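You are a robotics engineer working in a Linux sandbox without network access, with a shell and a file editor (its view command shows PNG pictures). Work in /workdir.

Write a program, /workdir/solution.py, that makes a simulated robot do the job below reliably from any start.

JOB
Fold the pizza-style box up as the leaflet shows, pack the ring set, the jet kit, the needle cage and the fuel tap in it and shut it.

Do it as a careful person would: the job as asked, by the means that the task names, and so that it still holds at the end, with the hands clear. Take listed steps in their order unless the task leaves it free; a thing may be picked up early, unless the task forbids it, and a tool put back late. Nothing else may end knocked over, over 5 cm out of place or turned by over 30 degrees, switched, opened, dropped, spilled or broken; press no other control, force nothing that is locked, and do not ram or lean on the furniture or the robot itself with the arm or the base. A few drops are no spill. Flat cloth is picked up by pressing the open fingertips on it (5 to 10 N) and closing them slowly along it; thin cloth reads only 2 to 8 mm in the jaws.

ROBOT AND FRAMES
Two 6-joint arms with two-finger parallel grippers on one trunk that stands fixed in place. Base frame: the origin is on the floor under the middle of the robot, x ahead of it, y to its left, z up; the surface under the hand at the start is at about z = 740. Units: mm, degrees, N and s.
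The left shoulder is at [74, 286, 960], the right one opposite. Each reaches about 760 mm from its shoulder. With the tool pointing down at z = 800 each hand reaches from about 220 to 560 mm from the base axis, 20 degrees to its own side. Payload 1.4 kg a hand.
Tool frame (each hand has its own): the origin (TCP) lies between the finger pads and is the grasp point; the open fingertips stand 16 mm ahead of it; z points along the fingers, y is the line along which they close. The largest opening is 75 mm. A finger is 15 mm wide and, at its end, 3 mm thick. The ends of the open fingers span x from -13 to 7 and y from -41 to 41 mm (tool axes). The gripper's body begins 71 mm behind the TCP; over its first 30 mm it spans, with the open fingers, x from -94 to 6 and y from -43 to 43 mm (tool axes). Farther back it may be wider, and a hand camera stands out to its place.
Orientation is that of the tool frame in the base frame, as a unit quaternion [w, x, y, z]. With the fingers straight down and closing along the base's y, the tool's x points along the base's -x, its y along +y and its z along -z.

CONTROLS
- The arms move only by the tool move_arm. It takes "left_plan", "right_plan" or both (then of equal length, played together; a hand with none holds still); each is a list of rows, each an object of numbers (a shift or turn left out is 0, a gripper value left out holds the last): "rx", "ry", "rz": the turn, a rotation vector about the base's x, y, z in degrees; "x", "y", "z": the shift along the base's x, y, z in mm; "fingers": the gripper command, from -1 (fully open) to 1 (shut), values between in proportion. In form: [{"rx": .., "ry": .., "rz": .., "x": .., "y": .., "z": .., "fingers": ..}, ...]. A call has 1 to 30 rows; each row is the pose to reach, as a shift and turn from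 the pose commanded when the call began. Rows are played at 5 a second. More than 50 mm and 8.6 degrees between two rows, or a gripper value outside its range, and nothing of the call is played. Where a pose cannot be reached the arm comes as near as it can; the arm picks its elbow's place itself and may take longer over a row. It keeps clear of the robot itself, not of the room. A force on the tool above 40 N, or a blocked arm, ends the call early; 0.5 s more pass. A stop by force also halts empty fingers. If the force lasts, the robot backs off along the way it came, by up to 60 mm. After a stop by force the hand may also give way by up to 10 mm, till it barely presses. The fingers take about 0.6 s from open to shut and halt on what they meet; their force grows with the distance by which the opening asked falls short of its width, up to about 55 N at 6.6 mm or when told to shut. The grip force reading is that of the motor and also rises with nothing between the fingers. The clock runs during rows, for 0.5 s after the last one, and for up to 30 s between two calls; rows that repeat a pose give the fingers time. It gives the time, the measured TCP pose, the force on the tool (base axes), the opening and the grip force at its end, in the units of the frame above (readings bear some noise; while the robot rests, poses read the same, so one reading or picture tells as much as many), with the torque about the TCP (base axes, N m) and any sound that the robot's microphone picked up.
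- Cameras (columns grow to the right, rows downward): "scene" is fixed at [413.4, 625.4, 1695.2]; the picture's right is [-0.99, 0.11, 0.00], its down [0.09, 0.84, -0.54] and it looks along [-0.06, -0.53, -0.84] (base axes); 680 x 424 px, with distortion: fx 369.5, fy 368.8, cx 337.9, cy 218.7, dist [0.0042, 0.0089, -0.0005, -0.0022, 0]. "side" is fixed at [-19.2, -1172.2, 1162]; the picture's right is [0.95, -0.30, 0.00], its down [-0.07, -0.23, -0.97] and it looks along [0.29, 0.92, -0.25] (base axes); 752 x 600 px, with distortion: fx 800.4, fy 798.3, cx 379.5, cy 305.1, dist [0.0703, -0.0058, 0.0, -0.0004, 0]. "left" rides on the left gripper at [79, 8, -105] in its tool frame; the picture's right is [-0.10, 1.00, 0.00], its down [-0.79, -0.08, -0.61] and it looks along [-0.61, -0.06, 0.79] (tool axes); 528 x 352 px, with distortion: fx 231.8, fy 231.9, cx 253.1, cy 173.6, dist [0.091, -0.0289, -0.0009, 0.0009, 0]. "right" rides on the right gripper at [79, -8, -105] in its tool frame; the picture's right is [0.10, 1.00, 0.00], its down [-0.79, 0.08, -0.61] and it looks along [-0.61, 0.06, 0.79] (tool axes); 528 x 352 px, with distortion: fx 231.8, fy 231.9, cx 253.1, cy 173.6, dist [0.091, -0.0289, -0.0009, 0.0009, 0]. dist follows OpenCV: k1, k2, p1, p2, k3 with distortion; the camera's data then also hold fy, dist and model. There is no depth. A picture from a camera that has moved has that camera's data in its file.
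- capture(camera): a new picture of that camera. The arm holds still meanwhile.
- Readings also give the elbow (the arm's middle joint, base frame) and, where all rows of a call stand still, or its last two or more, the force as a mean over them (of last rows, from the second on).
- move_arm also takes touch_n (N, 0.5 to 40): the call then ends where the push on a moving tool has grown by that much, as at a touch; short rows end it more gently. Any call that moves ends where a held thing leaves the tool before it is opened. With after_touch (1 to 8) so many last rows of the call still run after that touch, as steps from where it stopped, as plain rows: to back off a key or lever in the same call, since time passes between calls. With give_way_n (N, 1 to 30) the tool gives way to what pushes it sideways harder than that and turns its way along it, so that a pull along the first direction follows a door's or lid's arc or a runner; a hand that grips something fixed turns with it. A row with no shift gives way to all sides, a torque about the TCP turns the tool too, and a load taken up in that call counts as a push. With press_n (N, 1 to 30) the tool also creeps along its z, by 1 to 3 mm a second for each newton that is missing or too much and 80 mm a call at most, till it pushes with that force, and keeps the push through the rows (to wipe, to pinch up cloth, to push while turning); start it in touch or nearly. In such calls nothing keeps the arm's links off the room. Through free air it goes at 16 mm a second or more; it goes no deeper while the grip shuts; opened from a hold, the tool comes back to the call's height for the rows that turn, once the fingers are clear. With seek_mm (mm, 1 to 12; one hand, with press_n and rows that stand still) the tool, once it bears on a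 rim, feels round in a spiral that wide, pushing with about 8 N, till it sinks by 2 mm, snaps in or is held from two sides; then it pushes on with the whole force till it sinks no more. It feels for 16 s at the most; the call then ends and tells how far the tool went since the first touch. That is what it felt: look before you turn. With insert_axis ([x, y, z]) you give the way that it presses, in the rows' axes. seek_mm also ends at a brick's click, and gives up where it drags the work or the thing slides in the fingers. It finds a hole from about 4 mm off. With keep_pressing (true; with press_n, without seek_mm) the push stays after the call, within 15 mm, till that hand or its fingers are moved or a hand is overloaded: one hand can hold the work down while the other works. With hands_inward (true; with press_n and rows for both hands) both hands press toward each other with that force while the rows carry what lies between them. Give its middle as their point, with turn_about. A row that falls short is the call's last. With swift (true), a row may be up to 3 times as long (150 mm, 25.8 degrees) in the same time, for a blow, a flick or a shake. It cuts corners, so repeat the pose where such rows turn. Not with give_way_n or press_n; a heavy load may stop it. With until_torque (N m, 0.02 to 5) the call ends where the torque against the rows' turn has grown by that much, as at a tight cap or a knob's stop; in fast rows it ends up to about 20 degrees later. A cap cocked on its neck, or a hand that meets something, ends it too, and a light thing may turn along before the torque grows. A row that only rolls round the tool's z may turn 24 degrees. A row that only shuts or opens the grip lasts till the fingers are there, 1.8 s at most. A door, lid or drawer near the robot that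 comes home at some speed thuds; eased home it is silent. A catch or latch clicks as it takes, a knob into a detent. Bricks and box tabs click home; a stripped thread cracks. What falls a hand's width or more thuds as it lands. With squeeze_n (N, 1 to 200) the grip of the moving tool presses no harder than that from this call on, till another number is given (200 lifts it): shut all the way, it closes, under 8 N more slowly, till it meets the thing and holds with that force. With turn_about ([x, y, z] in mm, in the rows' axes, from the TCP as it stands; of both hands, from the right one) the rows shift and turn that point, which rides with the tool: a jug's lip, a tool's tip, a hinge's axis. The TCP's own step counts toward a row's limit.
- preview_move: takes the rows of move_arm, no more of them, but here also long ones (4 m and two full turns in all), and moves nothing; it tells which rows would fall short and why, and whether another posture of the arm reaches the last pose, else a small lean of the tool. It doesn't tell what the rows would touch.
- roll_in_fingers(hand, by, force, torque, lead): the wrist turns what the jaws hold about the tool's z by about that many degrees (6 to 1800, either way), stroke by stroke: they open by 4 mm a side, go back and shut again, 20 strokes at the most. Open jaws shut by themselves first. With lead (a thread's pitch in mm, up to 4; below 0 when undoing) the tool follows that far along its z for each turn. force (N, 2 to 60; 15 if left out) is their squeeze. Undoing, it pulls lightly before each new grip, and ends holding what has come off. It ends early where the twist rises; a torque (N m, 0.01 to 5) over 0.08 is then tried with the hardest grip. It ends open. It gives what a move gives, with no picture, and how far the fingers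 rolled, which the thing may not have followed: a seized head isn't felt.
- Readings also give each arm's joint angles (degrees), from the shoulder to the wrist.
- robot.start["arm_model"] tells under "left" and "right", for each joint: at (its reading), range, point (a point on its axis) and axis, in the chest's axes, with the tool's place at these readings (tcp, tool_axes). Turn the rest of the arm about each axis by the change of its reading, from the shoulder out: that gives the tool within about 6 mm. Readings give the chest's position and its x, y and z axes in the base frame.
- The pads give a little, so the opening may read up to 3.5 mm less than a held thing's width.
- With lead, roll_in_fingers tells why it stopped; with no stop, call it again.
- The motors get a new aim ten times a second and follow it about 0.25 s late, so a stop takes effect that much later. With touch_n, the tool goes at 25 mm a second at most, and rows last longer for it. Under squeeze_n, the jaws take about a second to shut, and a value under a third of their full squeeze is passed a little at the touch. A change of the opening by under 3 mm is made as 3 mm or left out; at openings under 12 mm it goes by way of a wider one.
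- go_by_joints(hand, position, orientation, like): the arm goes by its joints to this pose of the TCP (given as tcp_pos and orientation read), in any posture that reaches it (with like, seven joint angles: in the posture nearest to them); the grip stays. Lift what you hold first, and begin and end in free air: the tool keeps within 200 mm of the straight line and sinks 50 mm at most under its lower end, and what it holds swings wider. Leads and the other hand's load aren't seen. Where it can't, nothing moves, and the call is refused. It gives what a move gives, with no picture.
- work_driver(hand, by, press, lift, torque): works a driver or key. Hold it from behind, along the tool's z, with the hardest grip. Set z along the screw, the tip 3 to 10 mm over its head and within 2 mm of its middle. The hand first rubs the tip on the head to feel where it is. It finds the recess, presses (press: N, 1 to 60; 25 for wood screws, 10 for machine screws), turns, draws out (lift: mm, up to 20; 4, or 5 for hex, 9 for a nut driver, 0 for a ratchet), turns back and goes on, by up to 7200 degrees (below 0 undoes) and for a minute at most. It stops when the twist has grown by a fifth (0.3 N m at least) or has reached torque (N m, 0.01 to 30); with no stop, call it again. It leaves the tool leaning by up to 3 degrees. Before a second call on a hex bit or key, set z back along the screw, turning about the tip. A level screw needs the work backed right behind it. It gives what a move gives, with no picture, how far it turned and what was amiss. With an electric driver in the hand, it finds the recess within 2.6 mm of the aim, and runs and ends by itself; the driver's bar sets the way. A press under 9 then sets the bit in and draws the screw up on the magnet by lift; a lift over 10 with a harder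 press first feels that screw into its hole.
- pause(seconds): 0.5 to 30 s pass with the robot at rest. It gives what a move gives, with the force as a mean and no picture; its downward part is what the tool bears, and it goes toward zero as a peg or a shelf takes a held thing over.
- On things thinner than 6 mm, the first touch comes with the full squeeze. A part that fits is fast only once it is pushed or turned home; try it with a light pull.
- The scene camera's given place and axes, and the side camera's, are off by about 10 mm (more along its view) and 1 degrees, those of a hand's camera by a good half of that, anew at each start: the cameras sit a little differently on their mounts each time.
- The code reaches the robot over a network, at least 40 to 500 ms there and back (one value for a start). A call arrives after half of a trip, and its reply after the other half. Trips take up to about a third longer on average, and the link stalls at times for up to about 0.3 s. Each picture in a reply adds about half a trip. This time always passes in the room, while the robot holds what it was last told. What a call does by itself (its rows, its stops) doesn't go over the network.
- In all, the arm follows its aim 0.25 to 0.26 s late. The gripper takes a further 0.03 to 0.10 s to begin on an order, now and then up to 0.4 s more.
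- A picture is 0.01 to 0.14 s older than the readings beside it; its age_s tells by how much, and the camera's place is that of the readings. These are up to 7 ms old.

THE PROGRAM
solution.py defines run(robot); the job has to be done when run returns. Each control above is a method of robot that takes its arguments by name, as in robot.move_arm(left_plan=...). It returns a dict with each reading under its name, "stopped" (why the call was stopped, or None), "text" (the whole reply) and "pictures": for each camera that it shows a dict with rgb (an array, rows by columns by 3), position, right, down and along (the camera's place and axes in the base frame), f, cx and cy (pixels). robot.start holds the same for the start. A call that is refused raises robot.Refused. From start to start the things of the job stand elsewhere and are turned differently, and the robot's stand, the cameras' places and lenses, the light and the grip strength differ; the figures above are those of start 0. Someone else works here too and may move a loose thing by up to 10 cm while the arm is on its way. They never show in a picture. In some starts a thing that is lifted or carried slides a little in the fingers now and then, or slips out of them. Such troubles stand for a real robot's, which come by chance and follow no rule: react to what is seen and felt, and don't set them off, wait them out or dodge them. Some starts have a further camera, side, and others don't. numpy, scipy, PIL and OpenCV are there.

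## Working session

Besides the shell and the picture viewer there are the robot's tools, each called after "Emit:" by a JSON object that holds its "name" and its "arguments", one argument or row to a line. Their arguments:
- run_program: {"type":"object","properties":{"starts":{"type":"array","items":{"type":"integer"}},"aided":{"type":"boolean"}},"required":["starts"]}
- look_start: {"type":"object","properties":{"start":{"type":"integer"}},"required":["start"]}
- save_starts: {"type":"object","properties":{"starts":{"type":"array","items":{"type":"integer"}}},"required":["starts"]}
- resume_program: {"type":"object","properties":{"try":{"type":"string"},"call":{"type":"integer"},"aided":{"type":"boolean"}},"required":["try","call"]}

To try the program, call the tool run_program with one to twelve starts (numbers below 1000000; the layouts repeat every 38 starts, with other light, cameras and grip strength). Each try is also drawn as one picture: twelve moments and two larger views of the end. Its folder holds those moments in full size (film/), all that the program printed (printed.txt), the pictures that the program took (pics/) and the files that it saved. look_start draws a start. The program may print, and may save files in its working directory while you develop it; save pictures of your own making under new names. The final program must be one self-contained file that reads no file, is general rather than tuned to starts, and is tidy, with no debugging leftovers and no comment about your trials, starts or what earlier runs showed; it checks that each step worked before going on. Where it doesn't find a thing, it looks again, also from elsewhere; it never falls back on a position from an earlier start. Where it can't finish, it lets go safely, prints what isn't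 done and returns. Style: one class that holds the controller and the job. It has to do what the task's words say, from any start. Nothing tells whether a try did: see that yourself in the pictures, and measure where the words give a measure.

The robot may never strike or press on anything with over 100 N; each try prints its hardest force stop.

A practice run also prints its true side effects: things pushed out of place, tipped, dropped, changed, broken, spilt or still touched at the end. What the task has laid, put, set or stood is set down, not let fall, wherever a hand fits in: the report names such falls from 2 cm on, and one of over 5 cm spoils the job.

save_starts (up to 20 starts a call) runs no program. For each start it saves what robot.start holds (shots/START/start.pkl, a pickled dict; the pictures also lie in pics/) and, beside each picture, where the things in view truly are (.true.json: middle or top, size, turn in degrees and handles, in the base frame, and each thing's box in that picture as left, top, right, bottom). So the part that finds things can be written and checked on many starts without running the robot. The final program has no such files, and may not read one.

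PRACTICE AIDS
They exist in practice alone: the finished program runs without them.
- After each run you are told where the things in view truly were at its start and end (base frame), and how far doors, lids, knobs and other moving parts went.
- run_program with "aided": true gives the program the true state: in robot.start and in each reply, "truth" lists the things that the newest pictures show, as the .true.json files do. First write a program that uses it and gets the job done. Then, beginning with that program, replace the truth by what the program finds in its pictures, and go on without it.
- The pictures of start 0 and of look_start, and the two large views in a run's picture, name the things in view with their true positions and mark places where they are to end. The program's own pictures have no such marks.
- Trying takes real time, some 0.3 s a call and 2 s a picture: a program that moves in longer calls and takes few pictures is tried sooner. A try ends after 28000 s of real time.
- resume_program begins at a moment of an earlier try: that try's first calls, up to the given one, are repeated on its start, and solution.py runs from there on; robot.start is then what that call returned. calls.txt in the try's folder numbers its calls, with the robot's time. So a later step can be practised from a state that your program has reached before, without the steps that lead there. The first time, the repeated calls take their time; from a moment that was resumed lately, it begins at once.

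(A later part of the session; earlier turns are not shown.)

```bash
cd /workdir; cat src/b_vision.py src/c_control.py
```

```text
# ---------------------------------------------------------------- pictures

CAMERA_AXES = {h: turn(turn_of(np.array([[-0.098 * s, 0.995, 0], [-0.786, -0.077 * s, -0.613], [-0.61, -0.06 * s, 0.79]]).T))
               for h, s in SIDE.items()}
FINGER_OUTLINE = np.array([(6, 23, -48.5), (6, 20, -40), (6, 15.8, -30.4), (6, 10.7, -18.3), (6, 7.8, -11), (6, 6.1, -3.2),
                           (6, 3, 15.5), (6, 0, 16.3), (-4.6, 0, 16.3), (-11, 0, 10.2), (-22, 0, -3.8), (-33, 0, -22)])


def project(pic, points, R, c):
    """Pixels of points for a camera with the axes R at c."""
    local = (points - c) @ R
    x, y = (local[..., i] / np.maximum(local[..., 2], 1e-3) for i in (0, 1))
    k1, k2, p1, p2, _ = pic["dist"]
    r2 = np.minimum(x * x + y * y, 2.6)
    g = 1 + k1 * r2 + k2 * r2 * r2
    return np.stack([(x * g + 2 * p1 * x * y + p2 * (r2 + 2 * x * x)) * pic["f"] + pic["cx"],
                     (y * g + p1 * (r2 + 2 * y * y) + 2 * p2 * x * y) * pic["fy"] + pic["cy"]], -1)


def sample(image, pixels):
    flat = pixels.reshape(len(pixels), -1, 2).astype(np.float32)
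    values = cv2.remap(image, flat[..., 0], flat[..., 1], cv2.INTER_LINEAR, borderMode=cv2.BORDER_REPLICATE)
    return values.reshape(*pixels.shape[:-1], *image.shape[2:])


def peaks(values, at, span):
    """Place and height of each row's best peak, with a liking for the middle."""
    rows, best = np.arange(len(values)), np.argmax(values * np.exp(-0.5 * (at / span) ** 2), 1)
    j = np.clip(best, 1, len(at) - 2)
    a, b, c = values[rows, j - 1], values[rows, j], values[rows, j + 1]
    shift = np.clip(0.5 * (a - c) / np.minimum(a - 2 * b + c, -1e-6), -1, 1)
    return at[j] + (at[1] - at[0]) * shift, np.where((j == best) & (b >= a) & (b >= c), b, 0)


def inside(outline, points):
    a, b = np.asarray(outline, float), np.roll(outline, -1, 0)
    x, y = points[:, :1], points[:, 1:2]
    with np.errstate(all="ignore"):
        crossed = x < a[:, 0] + (y - a[:, 1]) * (b[:, 0] - a[:, 0]) / (b[:, 1] - a[:, 1])
    return (((a[:, 1] > y) != (b[:, 1] > y)) & crossed).sum(1) % 2 == 1


def cast(axes, shifts, c, points):
    """The first panel (or -1) on each ray from c, and its distance as a share of the point's."""
    share, hit = np.full(len(points), np.inf), np.full(len(points), -1)
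    for i, (R, shift) in enumerate(zip(axes, shifts)):
        eye, ray = (c - shift) @ R, (points - c) @ R
        with np.errstate(all="ignore"):
            s = (CARD * (eye[2] > CARD / 2) - eye[2]) / ray[:, 2]
            at = eye[:2] + ray[:, :2] * s[:, None]
            near = np.flatnonzero((s > 0) & (s < share) & (at > LOW[i, :2]).all(1) & (at < HIGH[i, :2]).all(1))
        near = near[inside(OUTLINES[i], at[near])]
        for slot in SLOTS if i == 0 else ():
            near = near[~inside(slot, at[near])]
        share[near], hit[near] = s[near], i
    return hit, share


def edge_samples():
    """Points along the blank's cut edges and creases: panel, place, direction, whether on a crease."""
    rows = []
    for i, outline in [*enumerate(OUTLINES), *((0, np.array(slot[::-1], float)) for slot in SLOTS)]:
        for a, b in zip(outline, np.roll(outline, -1, 0)):
            length = np.linalg.norm(b - a)
            n = int((length - 2) / 5)
            rows += [(i, *(a + unit(b - a) * (1.5 + (k + 0.5) / n * (length - 3))), *unit(b - a), 0) for k in range(n)]
    for name in CREASES:
        _, middle, axis, outline = PANELS[name]
        ends = [(vec(*p) - middle) @ axis for p in outline if abs((vec(*p) - middle) @ (-axis[1], axis[0])) < 0.1]
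        if name not in ("wall top", "inner wall"):
            rows += [(NAMES.index(name), *(middle + vec(*axis) * s), *axis, 1) for s in np.arange(min(ends) + 7, max(ends) - 6, 9)]
    rows = np.array(rows)
    return rows[:, 0].astype(int), rows[:, 1:3], rows[:, 3:5], rows[:, 5] > 0


EDGE_PANEL, EDGE_AT, EDGE_WAY, EDGE_IS_CREASE = edge_samples()


def camera_mount(pic, hand, width):
    """A hand camera's axes and place in the tool frame, from the fingers' outline, and the share that fits."""
    light = cv2.GaussianBlur(np.log(pic["rgb"].astype(np.float32).max(2) + 20), (0, 0), 0.7)
    rows = []
    for s in (-1, 1):
        outline = FINGER_OUTLINE[2:-1] * (1, s, 1) + (0, s * width / 2, 0)
        for a, b in zip(outline, outline[1:]):
            n = max(3, int(np.linalg.norm(b - a) / 2))
            rows += [(*(a + (b - a) * (k + 0.5) / n), *unit(b - a), s) for k in range(n)]
    points, ways, signs = np.split(np.array(rows), [3, 6], 1)

    def pose(x):
        return turn(x[3:]) @ CAMERA_AXES[hand], vec(79, 8 * SIDE[hand], -105) + x[:3]

    def seen(x):
        u = project(pic, points, *pose(x))
        return u, unit(project(pic, points + ways, *pose(x)) - u)[:, ::-1] * (-1, 1) * signs

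    grid = [np.r_[CAMERA_AXES[hand] @ d, 0, 0, 0] for d in product(*[np.arange(-12, 13, step) for step in (1.5, 1.5, 4)])]
    u, normal = np.array([project(pic, points, *pose(x)) for x in grid]), seen(np.zeros(6))[1]
    x = grid[np.argmax(np.minimum(sample(light, u + 2 * normal) - sample(light, u - 2 * normal), 0.4).sum(1))]
    prior = np.diag(vec(6, 6, 6, 0.3, 0.3, 0.3) ** -2)
    for span in (4, 3, 2):
        (u, normal), at = seen(x), np.arange(-span - 1, span + 1.1, 0.5)
        profile = np.exp(sample(light, u[:, None] + normal[:, None] * at[:, None]))
        offset, height = peaks(profile[:, 4:] - profile[:, :-4], at[2:-2], span)
        found = u + normal * offset[:, None]
        for _ in range(3):
            miss, *nudged = (((project(pic, points, *pose(x + e)) - found) * normal).sum(1)[height > 6]
                             for e in np.vstack([np.zeros(6), np.eye(6) * 0.05]))
            J, weight = (np.array(nudged) - miss).T / 0.05, 2 / (1 + (miss / 0.7) ** 2)
            x = x - np.linalg.solve(J.T @ (J * weight[:, None]) + prior, J.T @ (weight * miss) + prior @ x)
    return pose(x), (abs(miss) < 0.8).sum() / len(points)


def own_hand_mask(pic, mount, width):
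    """Where a hand camera sees its own fingers and gripper."""
    mask = np.zeros(pic["rgb"].shape[:2], np.uint8)
    shapes = [np.vstack([(6, 24, -70), FINGER_OUTLINE, (-58, 0, -40), (6, 0, -70)]) * (1, s, 1) + (0, s * width / 2, 0) for s in (-1, 1)]
    shapes.append(np.array([(6, s * y, z) for s in (-1, 1) for y, z in ((66, -66), (66, -85), (60, -100))[::s]]))
    for shape in shapes:
        cv2.fillPoly(mask, [project(pic, shape, *mount).astype(np.int32)], 1)
    mask[315:, 60:470] = 1
    return cv2.dilate(mask, np.ones((7, 7), np.uint8))


# ---------------------------------------------------------------- the controller and the job

# What is estimated: the box's pose, each arm's joint and place errors, the fixed cameras' errors, the creases' angles.
BOX, PLACE = np.arange(6), np.array([0, 1, 5])
ERRORS = {"left": np.arange(6, 15), "right": np.arange(15, 24), "scene": np.arange(24, 30), "side": np.arange(30, 36)}
ANGLE = {name: 36 + i for i, name in enumerate(CREASES)}
DOUBT = np.r_[30, 30, 0.3, 0.05, 0.05, 8, np.tile([1.2, 1.5, 1.5, 2.5, 2.5, 2.5, 2, 2, 2], 2),
              np.tile([10, 10, 10, 1, 1, 1], 2), np.full(len(CREASES), 0.2)]


class Unfinished(Exception):
    """A step of the job could not be done."""


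class BoxPacker:
    def __init__(self, robot):
        self.robot, self.reply = robot, robot.start
        self.state, self.cov = np.zeros(len(DOUBT)), np.diag(DOUBT ** 2)
        self.state[2] = TABLE
        self.mount = {h: (CAMERA_AXES[h], vec(79, 8 * SIDE[h], -105)) for h in HANDS}
        self.sent = {h: self.reading(h) for h in HANDS}     # the pose last commanded
        self.aim = {h: self.joints(h) for h in HANDS}       # the joint readings last aimed at
        self.way = {h: np.zeros(6) for h in HANDS}          # the way each joint last went
        self.load = {h: np.zeros(6) for h in HANDS}         # the push last asked for, and its place in the tool frame
        self.adrift = dict.fromkeys(HANDS, 0.0)             # the variance that a stop has left in the commanded joints
        self.holder = None
        self.leaflet = None
        self.parts = []

    # ------------------------------------------------------------ where things are

    def reading(self, hand):
        w, x, y, z = self.reply[hand + "_orientation"]
        return vec(*self.reply[hand + "_tcp_pos"]), Rotation.from_quat([x, y, z, w]).as_matrix()

    def joints(self, hand):
        return inverse(hand, *self.reading(hand))[0]

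    def width(self, hand):
        return self.reply[hand + "_width"]

    def box(self):
        return self.state[:3].copy(), rz(self.state[5]) @ ry(self.state[4]) @ rx(self.state[3])

    def angles(self):
        return {name: self.state[i] for name, i in ANGLE.items()}

    def arm(self, hand, q=None):
        """Like forward, but where the arm truly is when its joints read q."""
        error = self.state[ERRORS[hand]]
        p, R, places, axes = forward(hand, (self.joints(hand) - SLACK * self.way[hand] if q is None else q) + error[:6])
        return p + error[6:], R, places + error[6:], axes

    def pose(self, hand, q=None):
        """The tool's true pose in the box frame."""
        (origin, axes), (p, R) = self.box(), self.arm(hand, q)[:2]
        return (p - origin) @ axes, axes.T @ R

    def solve(self, hand, p, R):
        """The joint readings for a true pose in the box frame, and their room."""
        (origin, axes), error = self.box(), self.state[ERRORS[hand]]
        q = inverse(hand, origin + axes @ p - error[6:], axes @ R)
        return q[0] - error[:6], q[1]

    def doubt(self, indices, spread):
        self.cov[indices, indices] += np.square(spread)

    def expect(self, name, angle, spread):
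        """Forgets what was known about a crease's angle."""
        i = ANGLE[name]
        self.state[i], self.cov[i], self.cov[:, i] = angle, 0, 0
        self.cov[i, i] = spread ** 2

    # ------------------------------------------------------------ moving

    def give(self, hand, q, load):
        """How far the joints yield to a push (box frame) at a place on the tool."""
        p, R, places, axes = forward(hand, q)
        return np.degrees(np.cross(axes, p + R @ load[3:] - places) @ (self.box()[1] @ load[:3]) / 1000 / STIFFNESS)

    def commands(self, hand, path, loads, rows):
        """The poses to command so that the soft joints, with their friction and the load, follow a path."""
        poses, last, way = [], self.joints(hand) - SLACK * self.way[hand], np.zeros(6)
        for i in range(rows):
            q, load = path[min(i, len(path) - 1)], loads[min(i, len(loads) - 1)]
            moves = abs(q - last) > 0.05
            way, last = np.where(moves, np.sign(q - last), way), np.where(moves, q, last)
            places, give = forward(hand, q)[2], self.give(hand, q, load)
            burden = 0.022 * np.linalg.norm((places[3] + places[4] - 2 * places[1])[:2]) / 2 - give[1]
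            command = q + SAG + (FRICTION + SLACK + vec(0, 0.1, 0, 0, 0, 0) * abs(burden)) * way + give
            poses.append(forward(hand, np.clip(command, LIMITS[:, 0] + 0.5, LIMITS[:, 1] - 0.5))[:2])
        self.aim[hand], self.load[hand], self.way[hand] = q, load, np.where(way != 0, way, self.way[hand])
        return poses

    def play(self, paths, widths={}, loads={}, rest=1, free=False, **options):
        """Plays paths of joint readings with their openings and loads; False if the robot cut them short."""
        rows, start = max(map(len, paths.values())) + rest, {h: self.joints(h) for h in paths}
        poses = {h: [self.sent[h]] + self.commands(h, path, np.atleast_2d(loads.get(h, self.load[h])), rows)
                 for h, path in paths.items()}
        steps = []
        for i in range(rows):
            moves = {h: (*P[i], P[i + 1][0] - P[i][0], turn_of(P[i + 1][1] @ P[i][1].T)) for h, P in poses.items()}
            n = 1 + int(max(max(np.linalg.norm(shift) / 49, np.linalg.norm(rot) / 8.5) for _, _, shift, rot in moves.values()))
            steps += [(i, {h: (p + shift * k / n, turn(rot * k / n) @ R) for h, (p, R, shift, rot) in moves.items()})
                      for k in range(1, n + 1)]
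        whole = True
        while steps and whole:
            part, steps, plans = steps[:30], steps[30:], {}
            for h in paths:
                (p0, R0), plans[h + "_plan"] = self.sent[h], []
                for i, step in part:
                    row = dict(zip(("x", "y", "z", "rx", "ry", "rz"), np.r_[step[h][0] - p0, turn_of(step[h][1] @ R0.T)].tolist()))
                    if widths.get(h) is not None:
                        row["fingers"] = float(np.clip(1 - 2 * np.take(widths[h], i, mode="clip") / OPEN, -1, 1))
                    plans[h + "_plan"].append(row)
                self.sent[h] = part[-1][1][h]
            self.reply = self.robot.move_arm(**plans, **options)
            for h in HANDS:
                if self.reply["stopped"] or any(key.startswith(h + " hand out of reach") for key in self.reply):
                    self.sent[h], self.aim[h], self.adrift[h], whole = self.reading(h), self.joints(h), 4.0, False
                    self.load[h] = np.zeros(6)
        for h in paths:
            moved = np.minimum(abs(self.joints(h) - start[h]), 30)
            self.doubt(ERRORS[h][:6], np.sqrt(0.003 * moved + 0.0001 * moved ** 2) + np.minimum(moved, 0.3) * vec(2, 2, 2, 4, 4, 4) / 10)
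            if free and whole and rest and self.adrift[h] > 0.01:
                gain = self.adrift[h] / (self.adrift[h] + 0.05 + 0.1 * (moved.max() > 12))
                short = (self.aim[h] + SLACK * self.way[h] - self.joints(h)) * (moved > 0.1)
                self.sent[h] = forward(h, inverse(h, *self.sent[h])[0] - gain * short)[:2]
                self.adrift[h] *= 1 - gain
        return whole

    def follow(self, hand, poses, width=None, load=None, **options):
        """Moves one hand through poses in the box frame."""
        return self.play({hand: [self.solve(hand, *pose)[0] for pose in poses]}, {hand: width},
                         {} if load is None else {hand: load}, **options)

    def line(self, start, end, step=30):
        (p0, R0), (p, R) = start, end
        rot = turn_of(R @ R0.T)
        n = 1 + int(max(np.linalg.norm(p - p0), 5 * np.linalg.norm(rot)) / step)
        return [(p0 + (p - p0) * k / n, turn(rot * k / n) @ R0) for k in range(1, n + 1)]

    def go(self, hand, p, R, width=None, load=None, step=30, **options):
        return self.follow(hand, self.line(self.pose(hand, self.aim[hand]), (p, R), step), width, load, **options)

    def nearest(self, hand, p, R):
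        """Joint readings that put the tool at p, leaning it outward from R as far as that needs."""
        q = self.solve(hand, p, R)[0]
        level = self.box()[1].T @ forward(hand, q)[3][1]
        tries = [self.solve(hand, p, turn(-level * lean) @ R) for lean in range(0, 61, 4)]
        return next((q for q, room in tries if room > 2), max(tries, key=lambda t: t[1])[0])

    # ------------------------------------------------------------ keeping clear

    def obstacles(self, angles={}, touched=()):
        """The raised panels, with these angles changed: axes, shifts, bounds, rim points, and which may be touched."""
        axes, shifts = frames({**self.angles(), **angles})
        rims = np.einsum("nij,nj->ni", axes[EDGE_PANEL], np.c_[EDGE_AT, np.full(len(EDGE_AT), CARD / 2)]) + shifts[EDGE_PANEL]
        raised, touched = np.isin(range(len(NAMES)), EDGE_PANEL[rims[:, 2] > 6]), np.isin(NAMES, touched)
        return (axes[raised], shifts[raised], LOW[raised], HIGH[raised], touched[raised],
                rims[raised[EDGE_PANEL]], touched[EDGE_PANEL][raised[EDGE_PANEL]])

    def clearance(self, hand, q, width, obstacles):
        """The room round a hand to the table, the box and what stands near; the fingers' ends need less."""
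        (origin, box), (p, R) = self.box(), self.pose(hand, q)
        axes, shifts, low, high, touched, rims, rim_touched = obstacles
        own = hand_points(width)
        points, rims = own @ R.T + p, (rims - p) @ R
        room = (points[8:, 2] + np.interp(own[8:, 2], (-20, 10), (0, 12))).min()
        if len(rims):
            gaps = box_distance(np.einsum("pni,pij->pnj", points - shifts[:, None], axes), low[:, None], high[:, None])
            for gap, z, touch in ((gaps, own[:, 2], touched[:, None]), (hand_distance(rims, width) - CARD / 2, rims[:, 2], rim_touched)):
                room = min(room, (gap + np.where(touch, np.interp(z, (-45, -15), (3, 25)), np.interp(z, (-30, 10), (-4, 0)))).min())
        centres, radii = balls(hand, q)
        room = min(room, (box_distance(centres, *CROSSBAR) - radii).min() - 12)
        if self.leaflet is not None:
            foot, leaning, size = self.leaflet
            room = min(room, (box_distance((centres - foot) @ leaning, *size) - radii).min() - 5)
        return room

    def rate(self, hand, poses, widths, obstacles):
        """How well a hand can take these poses: the least of its margins, counted up to what is ample, and its joints."""
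        path, worst = [], 12
        for pose in poses:
            q, room = self.solve(hand, *pose)
            path.append(q)
            worst = min(worst, room * 1.5 - 3)
            if worst <= 0:
                return worst, path
        for i, q in enumerate(path):
            worst = worst > 0 and min(worst, self.clearance(hand, q, np.take(widths, i, mode="clip"), obstacles[min(i, len(obstacles) - 1)]))
        return worst, path

    def route(self, hand, goal, height):
        """Joint path up to a height, across and down to the goal."""
        ends = []
        for q in (self.aim[hand], goal):
            p, R = self.pose(hand, q)
            n = int(np.ceil(max(0, height - p[2]) / 35))
            ends.append([q] + [self.nearest(hand, p + UP * (height - p[2]) * k / n, R) for k in range(1, n + 1)])
        a, b = ends[0][-1], ends[1][-1]
        (p0, R0), (p1, R1) = forward(hand, a)[:2], forward(hand, b)[:2]
        n = 1 + int(max(np.linalg.norm(p1 - p0) / 42, np.linalg.norm(turn_of(R1 @ R0.T)) / 7.5, abs(b - a).max() / 8))
        across = list(np.linspace(a, b, n + 1)[1:])
        return ends[0][1:] + across + ends[1][-2::-1], across[:-1]

    def park(self, hand):
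        origin, axes = self.box()
        place = vec(300, 400 * SIDE[hand], TABLE + 190)
        self.travel(hand, self.nearest(hand, (place - origin) @ axes, axes.T @ ry(-15) @ DOWN), rest=0, alone=True)

    def travel(self, hand, goal, width=None, rest=2, alone=False, later=()):
        """Brings a hand to these joint readings over everything in the way, first parking the other hand if it is near."""
        if self.holder == hand:
            self.holder = None
        other, opening = OTHER[hand], self.width(hand) if width is None else width
        near = np.linalg.norm(self.pose(hand, goal)[0] - self.pose(hand)[0]) < 80 and abs(goal - self.aim[hand]).max() < 30
        best, obstacles = None, self.obstacles()
        for height in (0,) * bool(near) + (85, 120, 170, 230, 290):
            path, across = self.route(hand, goal, height)
            room = min([25] + [self.clearance(hand, q, max(opening, self.width(hand)), obstacles) for q in across])
            if best is None or room > best[0]:
                best = room, path
            if room > 10:
                break
        path = best[1]
        if not alone and self.holder is None and min(gap_between(balls(hand, q), balls(other, self.aim[other])) for q in [*path, *later]) < 45:
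            self.park(other)
        widths = None if width is None else [self.width(hand)] * min(2, len(path) - 1) + [width]
        return self.play({hand: path}, {hand: widths}, {hand: np.zeros(6)}, rest=rest, free=True)
```

```bash
cd /workdir; cat src/d_look.py src/e_fold.py
```

```text
    # ------------------------------------------------------------ looking

    def capture(self, camera):
        return self.robot.capture(camera=camera)["pictures"][camera]

    def camera(self, name, pic):
        """A camera's true axes and place, and the axis and the pivot (none for a shift) of each of its errors."""
        if name in HANDS:
            p, R, places, axes = self.arm(name)
            return R @ self.mount[name][0], p + R @ self.mount[name][1], [*zip(axes, places), *((a, None) for a in np.eye(3))]
        error = self.state[ERRORS[name]]
        c, R = pic["position"] + error[:3], turn(turn_of(np.array([pic["right"], pic["down"], pic["along"]]).T))
        return turn(error[3:]) @ R, c, [(a, pivot) for pivot in (None, c) for a in np.eye(3)]

    def panels(self):
        """The panels' axes and shifts in the base frame."""
        (origin, axes), (Rs, shifts) = self.box(), frames(self.angles())
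        return axes @ Rs, origin + shifts @ axes.T

    def hidden(self, name, pic):
        """Where the hands and the arms stand in a picture."""
        R, c, _ = self.camera(name, pic)
        mask = own_hand_mask(pic, self.mount[name], self.width(name)) if name in HANDS else np.zeros(pic["rgb"].shape[:2], np.uint8)
        for hand in (h for h in HANDS if h != name):
            p, tool, places, _ = self.arm(hand)
            points = hand_points(self.width(hand)) @ tool.T + p
            cube = np.array(list(product((-45, 45), repeat=3)))
            for lump in (points[:48], points[48:], *(np.vstack([a + cube, b + cube]) for a, b in zip(places[1:4], places[2:5]))):
                lump = lump[((lump - c) @ R)[:, 2] > 15]
                if len(lump) > 2:
                    cv2.fillConvexPoly(mask, cv2.convexHull(project(pic, lump, R, c).clip(-3000, 3000).astype(np.int32)), 1)
        return cv2.dilate(mask, np.ones((3, 3), np.uint8)).astype(np.float32)

    def match_edges(self, name, pic, layers, span):
        """Seeks each edge that should show within span pixels of its place."""
        (R, c, _), (axes, shifts), (warmth, light, mask) = self.camera(name, pic), self.panels(), layers
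        Rs, ts, on_crease = axes[EDGE_PANEL], shifts[EDGE_PANEL], EDGE_IS_CREASE
        from_above = ((c - ts) * Rs[:, :, 2]).sum(1) > CARD / 2
        way = np.einsum("nij,nj->ni", Rs[:, :, :2], EDGE_WAY)
        outward = np.cross(way, Rs[:, :, 2])
        local = np.c_[EDGE_AT, CARD * from_above]
        points = np.einsum("nij,nj->ni", Rs, local) + ts
        u, depth = project(pic, points, R, c), (points - c) @ R
        along = unit(project(pic, points + way, R, c) - u + 1e-9)
        normal = along[:, ::-1] * (-1, 1)
        scale = ((project(pic, points + outward, R, c) - u) * normal).sum(1)
        normal, scale = normal * np.sign(scale)[:, None], abs(scale)
        due = (depth[:, 2] > 20) & (np.hypot(depth[:, 0], depth[:, 1]) < 1.5 * depth[:, 2]) & (scale > 0.12)
        due &= (u > 3).all(1) & (u < vec(*mask.shape[::-1]) - 4).all(1) & (sample(mask, u[:, None])[:, 0] < 0.5)
        due &= cast(axes, shifts, c, points - outward * 0.5)[1] > 0.985
        behind = cast(axes, shifts, c, points + outward * np.maximum(2.5, 2 / np.maximum(scale, 0.1))[:, None])[0]
        flat = np.r_[True, abs(self.state[36:]) < 12][EDGE_PANEL]
        due &= np.where(on_crease, flat & from_above & (span <= 8), behind < 0)
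        at = np.arange(-span - 1, span + 1.1, 0.5)
        pixels = u[:, None] + normal[:, None] * at[:, None]
        profile, covered = sample(warmth, pixels), sample(mask, pixels) > 0.5
        offset, height = peaks((profile[:, :-4] - profile[:, 4:]) * ~covered[:, 2:-2], at[2:-2], span)
        found = height > 12
        aside, groove = (normal * 3 * scale[:, None])[on_crease, None], 0
        for s in np.linspace(-4, 4, 5):
            line = pixels[on_crease, 2:-2] + (along * s * pic["f"] / depth[:, 2:])[on_crease, None]
            middle = (2 * sample(light, line) + sample(light, line + aside / 3) + sample(light, line - aside / 3)) / 4
            groove = groove + ((sample(light, line + aside) + sample(light, line - aside)) / 2 / (middle + 1) - 1) / 5
        offset[on_crease], height = peaks(groove, at[2:-2], span)
        found[on_crease] = (height > 0.02) & (height < 0.25) & ~covered[on_crease].any(1)
        keep = due & found
        return (EDGE_PANEL[keep], local[keep], (u + normal * offset[:, None])[keep], normal[keep],
                np.where(on_crease, 0.3, 1)[keep], np.bincount(EDGE_PANEL[due], minlength=len(NAMES)))

    def look(self, name, pic=None, spans=(20, 12, 7, 4, 3)):
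        """Fits the box's model to a picture, which corrects the box's pose, its angles and the camera's errors."""
        pic = pic or self.capture(name)
        rgb = cv2.GaussianBlur(pic["rgb"].astype(np.float32), (0, 0), 0.7)
        layers = 1.3 * rgb[..., 0] - rgb[..., 2], rgb[..., 0] + rgb[..., 1], self.hidden(name, pic)
        before, prior = self.state.copy(), np.linalg.inv(self.cov)
        for span in spans:
            panel, local, found, normal, trust, due = self.match_edges(name, pic, layers, span)
            for _ in range(3):
                (R, c, errors), (axes, shifts), (origin, box) = self.camera(name, pic), self.panels(), self.box()
                points = np.einsum("nij,nj->ni", axes[panel], local) + shifts[panel]
                u = project(pic, points, R, c)
                miss = ((u - found) * normal).sum(1)
                slope = np.stack([((project(pic, points + e / 10, R, c) - u) * normal).sum(1) * 10 for e in np.eye(3)], 1)

                def effect(axis, pivot):
                    return slope @ axis if pivot is None else np.radians((np.cross(axis, points - pivot) * slope).sum(1))

                J = np.zeros((len(miss), len(before)))
                J[:, ERRORS[name]] = -np.array([effect(*error) for error in errors]).T
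                J[:, BOX] = np.c_[slope, np.array([effect(axis, origin) for axis in (box[:, 0], box[:, 1], UP)]).T]
                for i, (_, middle, axis, _) in enumerate(list(PANELS.values())[1:]):
                    J[:, 36 + i] = CARRIED_BY[panel, i] * effect(axes[i + 1] @ (*axis, 0), axes[i + 1] @ (*middle, CARD / 2) + shifts[i + 1])
                weight = trust / (1 + (miss * 5 / span) ** 2) / max(1.2, span / 3) ** 2
                information = J.T @ (J * weight[:, None]) + prior
                self.state = self.state - np.linalg.solve(information, J.T @ (weight * miss) + prior @ (self.state - before))
        self.cov = np.linalg.inv((information + information.T) / 2)
        return np.bincount(panel[abs(miss) < 1.2], minlength=len(NAMES)), due

    def calibrate(self, hand):
        pic = self.capture(hand)
        mount, share = camera_mount(pic, hand, self.width(hand))
        if share > 0.6:
            self.mount[hand] = mount
        self.look(hand, pic)
        return share > 0.6


    # ------------------------------------------------------------ folding

    def choose(self, options, what):
        """The best of (score, option) pairs."""
        if not options:
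            raise Unfinished(what)
        return max(options, key=lambda pair: pair[0])[1]

    def leanings(self, hand, p, leans=(0, 15, 30), rolls=range(-105, 106, 30), swings=(0,)):
        """Tool axes for a hand at p: leaning out along the arm, swung across it and rolled, each with a small cost."""
        origin, axes = self.box()
        arm = origin + axes @ p - vec(60, 300 * SIDE[hand], 0)
        for lean, swing, roll in product(leans, swings, rolls):
            yield (axes.T @ rz(atan(arm[1], arm[0])) @ ry(-lean) @ rx(swing) @ rz(roll) @ DOWN,
                   (abs(lean) + abs(swing)) / 30 + abs(roll) / 100)

    def holds(self, hand, spots, obstacles):
        """The ways in which a hand can press the blank down: score, spot, pose, and balls where it is and where it is sent."""
        found = []
        for spot in spots:
            for R, cost in self.leanings(hand, spot, (0, 15, 30), swings=(-15, 0, 15)):
                tip = fingertip(R, -UP)
                score, path = self.rate(hand, [(spot - R @ tip, R)], 0, obstacles)
                if score > 2:
                    sunk = path[0] + self.give(hand, path[0], np.r_[-UP * HOLD, tip])
                    centres, radii = (np.concatenate(part) for part in zip(balls(hand, path[0]), balls(hand, sunk)))
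                    if (box_distance(centres, *CROSSBAR) - radii).min() > 15:
                        found.append((score / 2 - cost, spot, (spot - R @ tip, R), centres, radii))
        if self.holder == hand:
            p, R = self.pose(hand, self.aim[hand])
            sunk = self.aim[hand] + self.give(hand, self.aim[hand], self.load[hand])
            spot = p + R @ self.load[hand][3:]
            if min(np.linalg.norm(spot - s) for s in spots) < 20 and self.rate(hand, [(p, R)], 0, obstacles)[0] > 2:
                found.append((8, spot, None, *(np.concatenate(part) for part in zip(balls(hand, self.aim[hand]), balls(hand, sunk)))))
        return found

    def team(self, options, spots, obstacles, what):
        """Picks a stroke from (score, hand, joint path, lines of push, plan) and sets the other hand to hold the blank for it."""
        pairs = []
        for hand in HANDS:
            strokes = sorted((o for o in options if o[1] == hand), key=lambda o: -o[0])[:60]
            holds = self.holds(OTHER[hand], spots, obstacles) if strokes else []
            if not holds:
                continue
            scores, places, _, centres, radii = (np.array(part, float) if i != 2 else part for i, part in enumerate(zip(*holds)))
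            for score, _, path, pushes, plan in strokes:
                own, size = (np.concatenate(part) for part in zip(*(balls(hand, q) for q in path)))
                gap = (cdist(centres.reshape(-1, 3), own) - size - radii.reshape(-1, 1)).reshape(len(holds), -1).min(1)
                twist = np.max([abs(np.cross(at - places, force)[:, 2]) for at, force in pushes], 0)
                total = np.where(gap > 30, score + scores + np.minimum(gap, 60) / 3 - (twist / 200) ** 2, -np.inf)
                if np.isfinite(total.max()):
                    pairs.append((total.max(), (hand, holds[total.argmax()][2], plan, gap[total.argmax()], twist[total.argmax()])))
        hand, pose, plan, *_ = self.choose(pairs, what)
        if pose is not None:
            self.let_go()
            (p, R), tip = pose, fingertip(pose[1], -UP)
            self.travel(OTHER[hand], self.nearest(OTHER[hand], p + UP * 16, R), 0, rest=0)
            poses, loads = self.landing(pose, tip, HOLD, 16)
            self.follow(OTHER[hand], poses, load=loads, rest=0)
            self.holder = OTHER[hand]
        return hand, plan

    def landing(self, pose, at, force, height):
        """Poses and loads that set the tool down gently from a height and then press with a force."""
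        heights, forces = np.arange(height - 6, 0, -5), [*np.arange(0, min(force, 4), 1.3), *np.arange(4, force, 4), force]
        return ([(pose[0] + UP * z, pose[1]) for z in heights] + [pose] * len(forces),
                [np.r_[-UP * f, at] for f in [0] * len(heights) + forces])

    def let_go(self):
        if self.holder:
            hand, self.holder = self.holder, None
            p, R = self.pose(hand, self.aim[hand])
            self.play({hand: [self.aim[hand], self.nearest(hand, p + UP * 25, R)]}, loads={hand: np.zeros(6)}, rest=0)

    def spots(self, name):
        """Where a fingertip may hold the blank while this panel is folded."""
        rows = [-55, -20, 20, 55] + [115, 170, 230] * bool(self.angles()["back wall"] < 10 and name != "front wall")
        return [vec(x, y, CARD) for x in (-45, 0, 45) for y in rows]

    def sweep(self, R, angles, hinge):
        """The poses and loads with which shut fingers push a standing ear round its crease."""
        middle, axis, out, up = hinge
        rising, poses, loads = axis * np.sign(axis[2]), [], []
        for a in angles:
            radial, push = out * cos(a) + up * sin(a), up * cos(a) - out * sin(a)
            corner = fingertip(R, push, deep=True)
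            p = middle + radial * 35 - push * CARD / 2 - R @ corner
            poses.append((p + rising * (rising @ (middle - p - R @ fingertip(R, -rising))), R))
            loads.append(np.r_[push * max(a - angles[0], 0) / 100, corner])
        return poses, loads

    def turn_ear(self, name, goal, goes=3):
        """Turns an ear in, well past its place, so that it springs back to the goal angle."""
        end = (goal + 9) / 0.6
        for _ in range(goes):
            start, hinge = self.angles()[name], crease(name, self.angles())
            picks, options = np.linspace(start - 22, end, 5), []
            obstacles = [self.obstacles({name: max(a, start)}, [name]) for a in picks]
            for hand in HANDS:
                for R, cost in self.leanings(hand, hinge[0], (-10, 5, 20, 35), swings=(-15, 0, 15)):
                    poses, loads = self.sweep(R, picks, hinge)
                    score, path = self.rate(hand, poses, 0, obstacles)
                    if score > 0:
                        pushes = [(p, load[:3]) for (p, _), load in zip(poses, loads)]
                        options.append((score - 2 * cost - min(abs(path[0] - self.aim[hand]).max(), 60) / 20, hand, path, pushes, R))
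            hand, R = self.team(options, self.spots(name), obstacles[-1:], f"reach the {name} with both hands")
            self.travel(hand, self.nearest(hand, self.sweep(R, picks, hinge)[0][0][0] + UP * 30, R), 0)
            self.look(hand)
            start = self.angles()[name]
            poses, loads = self.sweep(R, np.linspace(start - 22, end, 4 + int((end - start) / 15)), crease(name, self.angles()))
            self.follow(hand, [(poses[0][0] + UP * z, R) for z in (28, 14, 0)] + poses, load=[np.zeros(6)] * 3 + loads)
            self.follow(hand, [(poses[-2][0] + UP * z, R) for z in (10, 35, 60)], load=np.zeros(6), free=True)
            self.doubt(PLACE, (3, 3, 1))
            self.expect(name, goal, 10)
            self.look(hand)
            if self.angles()[name] > goal - 12:
                return
            end += 5
        raise Unfinished(f"turn in the {name}")

    def drag(self, shift):
        """Slides the flat blank by a fingertip; the shift is in the base frame."""
        self.let_go()
        step, obstacles = self.box()[1].T @ vec(*shift, 0), [self.obstacles()]
        options = []
        for hand, spot in product(HANDS, self.spots("floor")):
            for R, cost in self.leanings(hand, spot):
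                p = spot - R @ fingertip(R, -UP)
                score, path = self.rate(hand, [(p, R), (p + step, R)], 0, obstacles)
                if score > 2:
                    options.append((score - cost - np.linalg.norm(spot[:2] - (0, 40)) / 30 - abs(path[0] - self.aim[hand]).max() / 30, (hand, (p, R), path)))
        hand, (p, R), path = self.choose(options, "slide the blank")
        self.travel(hand, self.nearest(hand, p + UP * 16, R), 0, rest=0, later=path)
        tip, way = fingertip(R, -UP), self.line((p, R), (p + step, R), 15)
        poses, loads = self.landing((p, R), tip, 8, 16)
        loads += [np.r_[unit(step) * 5 - UP * 8, tip]] * (len(way) + 1) + [np.r_[-UP * 4, tip], np.zeros(6)]
        self.follow(hand, poses + way + [way[-1]] * 3 + [(p + step + UP * z, R) for z in (25, 60)], load=loads, free=True)
        self.state[:2] += shift
        self.doubt(PLACE, (8, 8, 3))
        self.look(hand)

    def straddle(self, name, flip, lean, along, start, end, tilt):
        """The poses, openings and angles by which one finger folds a panel while the other stands on the card inside its crease."""
        middle, axis, out, up = crease(name, self.angles())
        strip, ahead, length, _ = STRADDLE[name]

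        def edge(a, reach=length):
            b = 0.6 * a + ahead
            return vec(strip * cos(b) + reach * cos(a) + 1.5 * sin(a), strip * sin(b) + reach * sin(a) - 1.5 * cos(a) - 1.5)

        inner, first = min(52, OPEN - 5.5 - edge(start)[0]), -2.4 if edge(start)[1] < 8 else 0
        steps, inner = [(first, OPEN, inner, start)], inner - 3
        overlap, reach = min(22, (edge(start) + (inner, 0)) @ (-sin(first), cos(first))), None
        for a in np.linspace(start, end, 2 + int((end - start) / (6 if first else 8))):
            at = edge(a, reach or length) + (inner, 0)
            phi = atan(at[1], at[0])
            if a > tilt + 92 and start < 50:
                break
            if reach is None:
                phi = min(phi - np.degrees(np.arcsin(min(1, overlap / np.linalg.norm(at)))), first + a - start) if a < 90 else tilt
                if phi > tilt + 2 and start < 32:
                    break
                phi = min(phi, tilt, first + a - start)
                if a > phi + 90:
                    reach = length - at @ (-sin(phi), cos(phi)) / sin(a - phi)
                    at = edge(a, reach) + (inner, 0)
            steps.append((phi, at @ (cos(phi), sin(phi)), inner, a))
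        poses = []
        for phi, width, inner, _ in steps:
            closing, pointing = -flip * (out * cos(phi) + up * sin(phi)), out * sin(phi) - up * cos(phi)
            R = np.c_[np.cross(closing, pointing), closing, pointing] @ ry(lean)
            tip = fingertip(R, -up, width, flip) * (1, 0, 1) + (0, flip * width / 2, 0)
            poses.append((middle + axis * along - out * inner + up * (CARD / 2 + 3 * max(0, sin(phi))) - R @ tip, R))
        return poses, [step[1] for step in steps], [step[3] for step in steps]

    def fold_flat(self, name, goal, goes=8):
        """Folds a panel that hangs on a flat one, in as many goes as it takes till it stays at the goal angle."""
        shares = {name: 0.6, "inner wall": 0.4} if name == "wall top" else {name: 1}
        end, moved = (goal + 9 * len(shares)) / 0.6, [n for n in NAMES if name in lineage(n)]
        for go in range(goes + 1):
            start = sum(self.angles()[n] for n in shares)
            if start > goal - 8:
                return
            if go == goes:
                raise Unfinished(f"fold the {name}")
            options, obstacles = [], {}
            for hand, flip, lean, along in product(HANDS, (-1, 1), (-20, -10, 0, 10, 20, 35), STRADDLE[name][3]):
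                for tilt in (40, 33, 26):
                    poses, widths, angles = self.straddle(name, flip, lean, along, start, end, tilt)
                    picks = 0, len(poses) // 2, -1
                    for a in (angles[i] for i in picks if angles[i] not in obstacles):
                        obstacles[a] = self.obstacles({n: a * share for n, share in shares.items()}, moved)
                    score, path = self.rate(hand, [poses[i] for i in picks], [widths[i] for i in picks], [obstacles[angles[i]] for i in picks])
                    if score > 0:
                        away = abs(path[0] - self.aim[hand]).max()
                        options.append((min(score, 8) + tilt / 3 - abs(lean) / 6 - abs(along) / 100 - min(away, 40) / 10, (hand, flip, lean, along, tilt)))
                        break
            hand, flip, lean, along, tilt = self.choose(options, f"reach the {name}")
            self.let_go()
            poses, _, _ = self.straddle(name, flip, lean, along, start, end, tilt)
            p, R = poses[0]
            if np.linalg.norm(self.pose(hand)[0] - p - UP * 20) > 55 or start < 12 or np.linalg.norm(turn_of(self.pose(hand)[1] @ R.T)) > 8:
                self.travel(hand, self.nearest(hand, p + UP * 16, R), OPEN, later=[self.solve(hand, *poses[-1])[0]])
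                self.look(hand)
            start = sum(self.angles()[n] for n in shares)
            poses, widths, angles = self.straddle(name, flip, lean, along, start, end, tilt)
            tip, flat = fingertip(R, -UP) * (1, 0, 1), start < 12
            down, loads = self.lead_in(hand, *self.landing(poses[0], tip + (0, flip * (10 if flat else 30), 0), 16, 16))
            press = [np.r_[-UP * PRESS, tip + (0, flip * w / 2, 0)] for w in widths[1:]]
            if start < 50:
                self.follow(hand, down + [poses[1]] * 2, [OPEN] * len(down) + [widths[1] - 2], loads, rest=0)
                first = [np.r_[-UP * PRESS, tip + (0, flip * y, 0)] for y in ((12, 20) if flat else (30, 30))]
                self.follow(hand, [poses[1]] * 2 + poses[2:], 0, first + press[1:], rest=0, squeeze_n=16)
            else:
                self.follow(hand, down + poses[1:2] + poses[1:], [OPEN] * len(down) + [w - 2 for w in widths[1:2] * 2 + widths[1:]],
                            loads + press[:1] + press)
            (p, R), width = self.pose(hand), self.width(hand)
            opening = np.linspace(width, OPEN, 2 + int((OPEN - width) / 15))
            back = [(p + R @ (0, flip * (width - w) / 2, 0), R) for w in (*opening[1:], OPEN)]
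            press = [np.r_[-UP * 10, tip + (0, flip * w / 2, 0)] for w in (*opening[1:], OPEN)]
            rest = max(start, 0.6 * angles[-1] - 9 * len(shares))
            p, R = self.straddle(name, flip, lean, along, rest, max(end, rest + 10), tilt)[0][0]
            lifted = back[-1][0] + UP * 20, back[-1][1]
            self.follow(hand, back + [lifted] + self.line(lifted, (p + UP * (16 + 40 * sin(rest)), R), 40), opening + 3,
                        press + [np.zeros(6)], free=True, squeeze_n=200)
            self.doubt(PLACE, (5, 5, 1.5))
            for n, share in shares.items():
                self.expect(n, rest * share, 12)
            self.look(hand)

    def lead_in(self, hand, poses, loads):
        """Puts the way from where the hand is before these poses and loads."""
        here, (p, R) = self.pose(hand, self.aim[hand]), poses[0]
        if here[0][2] - p[2] < 12:
            return poses, loads
        lead = [(vec(*p[:2], here[0][2] - 5), R)]
        lead += self.line(lead[0], (p + UP * 6, R), 16)
        return lead + poses, [np.zeros(6)] * len(lead) + loads
```

```bash
cd /workdir; cat dev.py sim.py lg.sh build.sh mont.py
```

```text
from sol import *
import sol,pickle,time,json
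np.set_printoptions(precision=1,suppress=True,linewidth=200)
SH={'left side':'LS','right side':'RS','left front ear':'LFE','right front ear':'RFE','left back ear':'LBE','right back ear':'RBE','front wall':'FW','wall top':'WT','inner wall':'IW','back wall':'BW','lid':'LID','left lid wing':'LW','right lid wing':'RW','lid flap':'FL'}
def log(*a):
    with open('log.txt','a') as f: print(' '.join(' '.join(map(str,a)).split()).replace('[ ','['),file=f)
class Spy:
    def __init__(s,r): s.r=r; s.n=0; s.start=r.start; s.Refused=r.Refused; s.truth={}; s.take(r.start)
    def take(s,rep):
        s.now={t['name']:t for t in rep.get('truth',[])}; s.truth.update(s.now); return rep
    def __getattr__(s,k):
        def f(**kw):
            s.n+=1; return s.take(getattr(s.r,k)(**kw))
        return f
def outline(s,name,pic,sc=2):
    im=cv2.resize(pic['rgb'],None,fx=sc,fy=sc,interpolation=cv2.INTER_CUBIC); R,c,_=s.camera(name,pic); A,S=s.panels()
    for P,Rp,t in zip(OUTLINES,A,S):
        Q=np.vstack([np.linspace(a,b,max(2,int(np.linalg.norm(a-b)/2))) for a,b in zip(P,np.roll(P,-1,0))])
        X=np.c_[Q,np.full(len(Q),3.*(((c-t)@Rp)[2]>1.5))]@Rp.T+t; vis=cast(A,S,c,X)[1]>.985
        for u in project(pic,X[vis&(((X-c)@R)[:,2]>20)],R,c).clip(-999,2000): cv2.circle(im,tuple(int(v) for v in ((u+.5)*sc-.5)*16),8,(255,0,0),-1,cv2.LINE_AA,4)
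    return im[...,::-1]
class Dev(BoxPacker):
    aid=True
    def __init__(s,robot):
        super().__init__(Spy(robot)); s.old={}; log('start',time.strftime('%H:%M:%S'))
    def tang(s,t=None):
        t=s.robot.truth if t is None else t; return {k:t['pizza-style box '+k]['now'] for k in SH if 'pizza-style box '+k in t}
    def tbox(s):
        b=s.robot.truth.get('pizza-style box'); return b and vec(*b['centre'][:2],b['yaw'])
    def usetruth(s):
        s.state[PLACE]=s.tbox(); s.cov[PLACE]=0; s.cov[:,PLACE]=0; s.cov[PLACE,PLACE]=.5
        for k,v in s.tang(s.robot.now).items(): s.expect(k,v,.5)
    def status(s):
        b=s.robot.truth.get('pizza-style box'); t=s.tang(); ch={k:v for k,v in t.items() if abs(v-s.old.get(k,0))>1.4}; s.old.update(ch)
        return (f"| {b['centre'][0]:.0f} {b['centre'][1]:.0f} {b['yaw']:.0f} {'t%d'%b['tilt'] if b['tilt'] else ''} " if b else '')+' '.join(f'{SH[k]}={v:.0f}' for k,v in ch.items())
    def play(s,paths,*a,**k):
        import inspect
        tag=next((f.function for f in inspect.stack(0)[1:] if f.function not in('follow','go','play')),'')
        ok=super().play(paths,*a,**k); L=s.reply; msg=f"{s.robot.n} {L['t']:.0f}s {tag}"; B=s.box()[1]
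        for h in paths:
            p,R=s.pose(h); g,G=s.pose(h,s.aim[h]); msg+=f" {h[0]}:{p.round()} e{p-g} a{turn_of(R@G.T).round()} F{(vec(*L[h+'_force'])@B).round()} w{L[h+'_width']:.0f}/{L[h+'_finger_force']:.0f}".replace('. ',' ').replace('.]',']').replace('-0 ','0 ').replace('-0]','0]')
        extra=[l[:170] for l in L['text'].split('\n') if not l.startswith(('t:','left_','right_','chest','left joints allow','right joints allow','stops so far'))]
        log(msg,s.status(),extra or ''); return ok
    chunk=30; cap={}
    def note(s,*a): a[0]!='top' and log('  ',*a)
    def look(s,name,pic=None,**k):
        pic=pic or s.capture(name); keep=s.dump()
        pickle.dump(dict(name=name,pic=pic,me=keep,reply={k:v for k,v in s.reply.items() if k not in('pictures','truth')},box=s.tbox(),ang=s.tang(s.robot.now),truth=s.robot.now),open(f'look{s.robot.n:03d}.pkl','wb'))
        if s.aid: s.usetruth()
        before=s.pose(name)[0] if name in HANDS else s.state[PLACE]
        r=super().look(name,pic,**k); t=s.tang(s.robot.now)
        log(s.robot.n,' look',name,f'{r[0].sum()}/{r[1].sum()}','d',(s.pose(name)[0] if name in HANDS else s.state[PLACE])-before,*(['boxerr',s.state[PLACE]-s.tbox()] if s.tbox() is not None else ['box',s.state[PLACE]]),*[f'{SH[k]}={s.angles()[k]:.0f}({v:.0f})' for k,v in t.items() if abs(v-s.angles()[k])>2.5],s.status())
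        cv2.imwrite(f'look{s.robot.n:03d}.jpg',outline(s,name,pic)); return r
    def choose(s,options,what):
        o=super().choose(options,what); log('  choose',what,len(options),round(max(x[0] for x in options),1),*[np.round(x[0]) if isinstance(x,tuple) and np.ndim(x[0])==1 else round(x) if isinstance(x,float) else x for x in o if isinstance(x,(str,float,int)) or isinstance(x,tuple) and np.ndim(x[0])==1]); return o
    def team(s,options,*a):
        log('  strokes',[sum(o[1]==h for o in options) for h in HANDS]); return super().team(options,*a)
    def dump(s):
        import copy; return copy.deepcopy({k:v for k,v in s.__dict__.items() if k not in('robot','reply')})
    def mark(s,name):
        pickle.dump((s.dump(),s.robot.n,s.robot.truth,{k:v for k,v in s.reply.items() if k not in('pictures','truth')}),open(f'{name}.pkl','wb')); log('MARK',name,'call',s.robot.n,time.strftime('%H:%M:%S'))
    def restore(s,f):
        d,s.robot.n,t,s.reply=pickle.load(open('/workdir/runs/'+f+'.pkl','rb')); s.__dict__.update(d); s.robot.truth={**t,**s.robot.truth}
    def first(s):
        s.usetruth()
        for h in HANDS:
            p=vec(-10,30*SIDE[h],115); R=next(s.leanings(h,p,(15,),(0,)))[0]
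            s.travel(h,s.nearest(h,p,R)); log('cal',s.calibrate(h),s.mount[h][1])
    def relook(s,f):
        d=pickle.load(open('/workdir/runs/'+f+'.pkl','rb')); s.__dict__.update(d['me']); s.reply=d['reply']; s.robot.n=int(f[-3:]); s.robot.truth={**d['truth'],**s.robot.truth}; s.robot.now=d['truth']; s.look(d['name'],d['pic'])
"""kinematic stand-in for the robot: checks that the planning code runs"""
from dev import *
class Fake:
    class Refused(Exception): pass
    def __init__(s,n):
        s.start=pickle.load(open(f'/workdir/shots/{n}/start.pkl','rb')); s.start['truth']=json.load(open(f'/workdir/shots/{n}/pics/000_scene.true.json'))['things']; s.t=0
class Dry(Dev):
    def play(s,paths,widths={},loads={},rest=1,**k):
        import inspect
        tag=next((f.function for f in inspect.stack(0)[1:] if f.function not in('follow','go','play')),'')
        s.reply=dict(s.reply); s.robot.r.t+=.8+.2*(rest+max(map(len,paths.values())))
        for h,P in paths.items():
            p,R=forward(h,P[-1])[:2]; s.aim[h]=P[-1]; s.reply[h+'_tcp_pos']=p; s.reply[h+'_orientation']=np.roll(Rotation.from_matrix(R).as_quat(),1)
            if widths.get(h) is not None: s.reply[h+'_width']=min(75,np.ravel(widths[h])[-1])
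            if h in loads: s.load[h]=np.atleast_2d(loads[h])[-1]
            m=min(inverse(h,*forward(h,q)[:2])[1] for q in P); g=min(gap_between(balls(h,q),balls(OTHER[h],s.aim[OTHER[h]])) for q in P)
            log(f'{s.robot.r.t:.0f}',tag,h,len(P),s.pose(h)[0].round(),P[-1].round(),'room',round(m),'gap',round(g),'clr',round(min(s.clearance(h,q,s.width(h),s.obstacles()) for q in P)))
        return True
    def look(s,*a,**k): return np.ones(15)*50,np.ones(15)*50
    def calibrate(s,h): return True
    def mark(s,n): log('MARK',n)
if __name__=='__main__':
    import sys,os,dev; os.chdir('/tmp'); open('log.txt','w')
    import solution; solution.Dev=Dry; t=time.time()
    try: solution.run(Fake(int(sys.argv[1])))
    finally: print(open('log.txt').read(),time.time()-t)
#!/bin/bash
R=$(ls -d /workdir/runs/*|tail -${K:-1}|head -1); echo $R $(date +%T); grep -vE "${V:-^zzz}" $R/log.txt | tail -${1:-60} | cut -c1-${W:-190}
#!/bin/bash
cd /workdir/src; cat a_model.py f_consts.py b_vision.py c_control.py d_look.py e_fold.py $(ls g_*.py h_*.py i_*.py j_*.py 2>/dev/null) > ../sol.py
#!/usr/bin/env python3
"""mont.py out scale cols file[:x0,y0,x1,y1] ..."""
import sys
from PIL import Image, ImageDraw
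out=sys.argv[1]; sc=float(sys.argv[2]); cols=int(sys.argv[3])
ims=[]
for a in sys.argv[4:]:
    f,_,c=a.partition(':')
    im=Image.open(f).convert('RGB')
    if c: im=im.crop(tuple(int(v) for v in c.split(',')))
    im=im.resize((int(im.width*sc),int(im.height*sc)),Image.LANCZOS)
    ImageDraw.Draw(im).text((3,3),f.split('/')[-1][:-4],fill=(255,255,0))
    ims.append(im)
w=max(i.width for i in ims); h=max(i.height for i in ims)
W=Image.new('RGB',(w*min(cols,len(ims)),h*((len(ims)+cols-1)//cols)))
for i,im in enumerate(ims): W.paste(im,((i%cols)*w,(i//cols)*h))
W.save(out)
```

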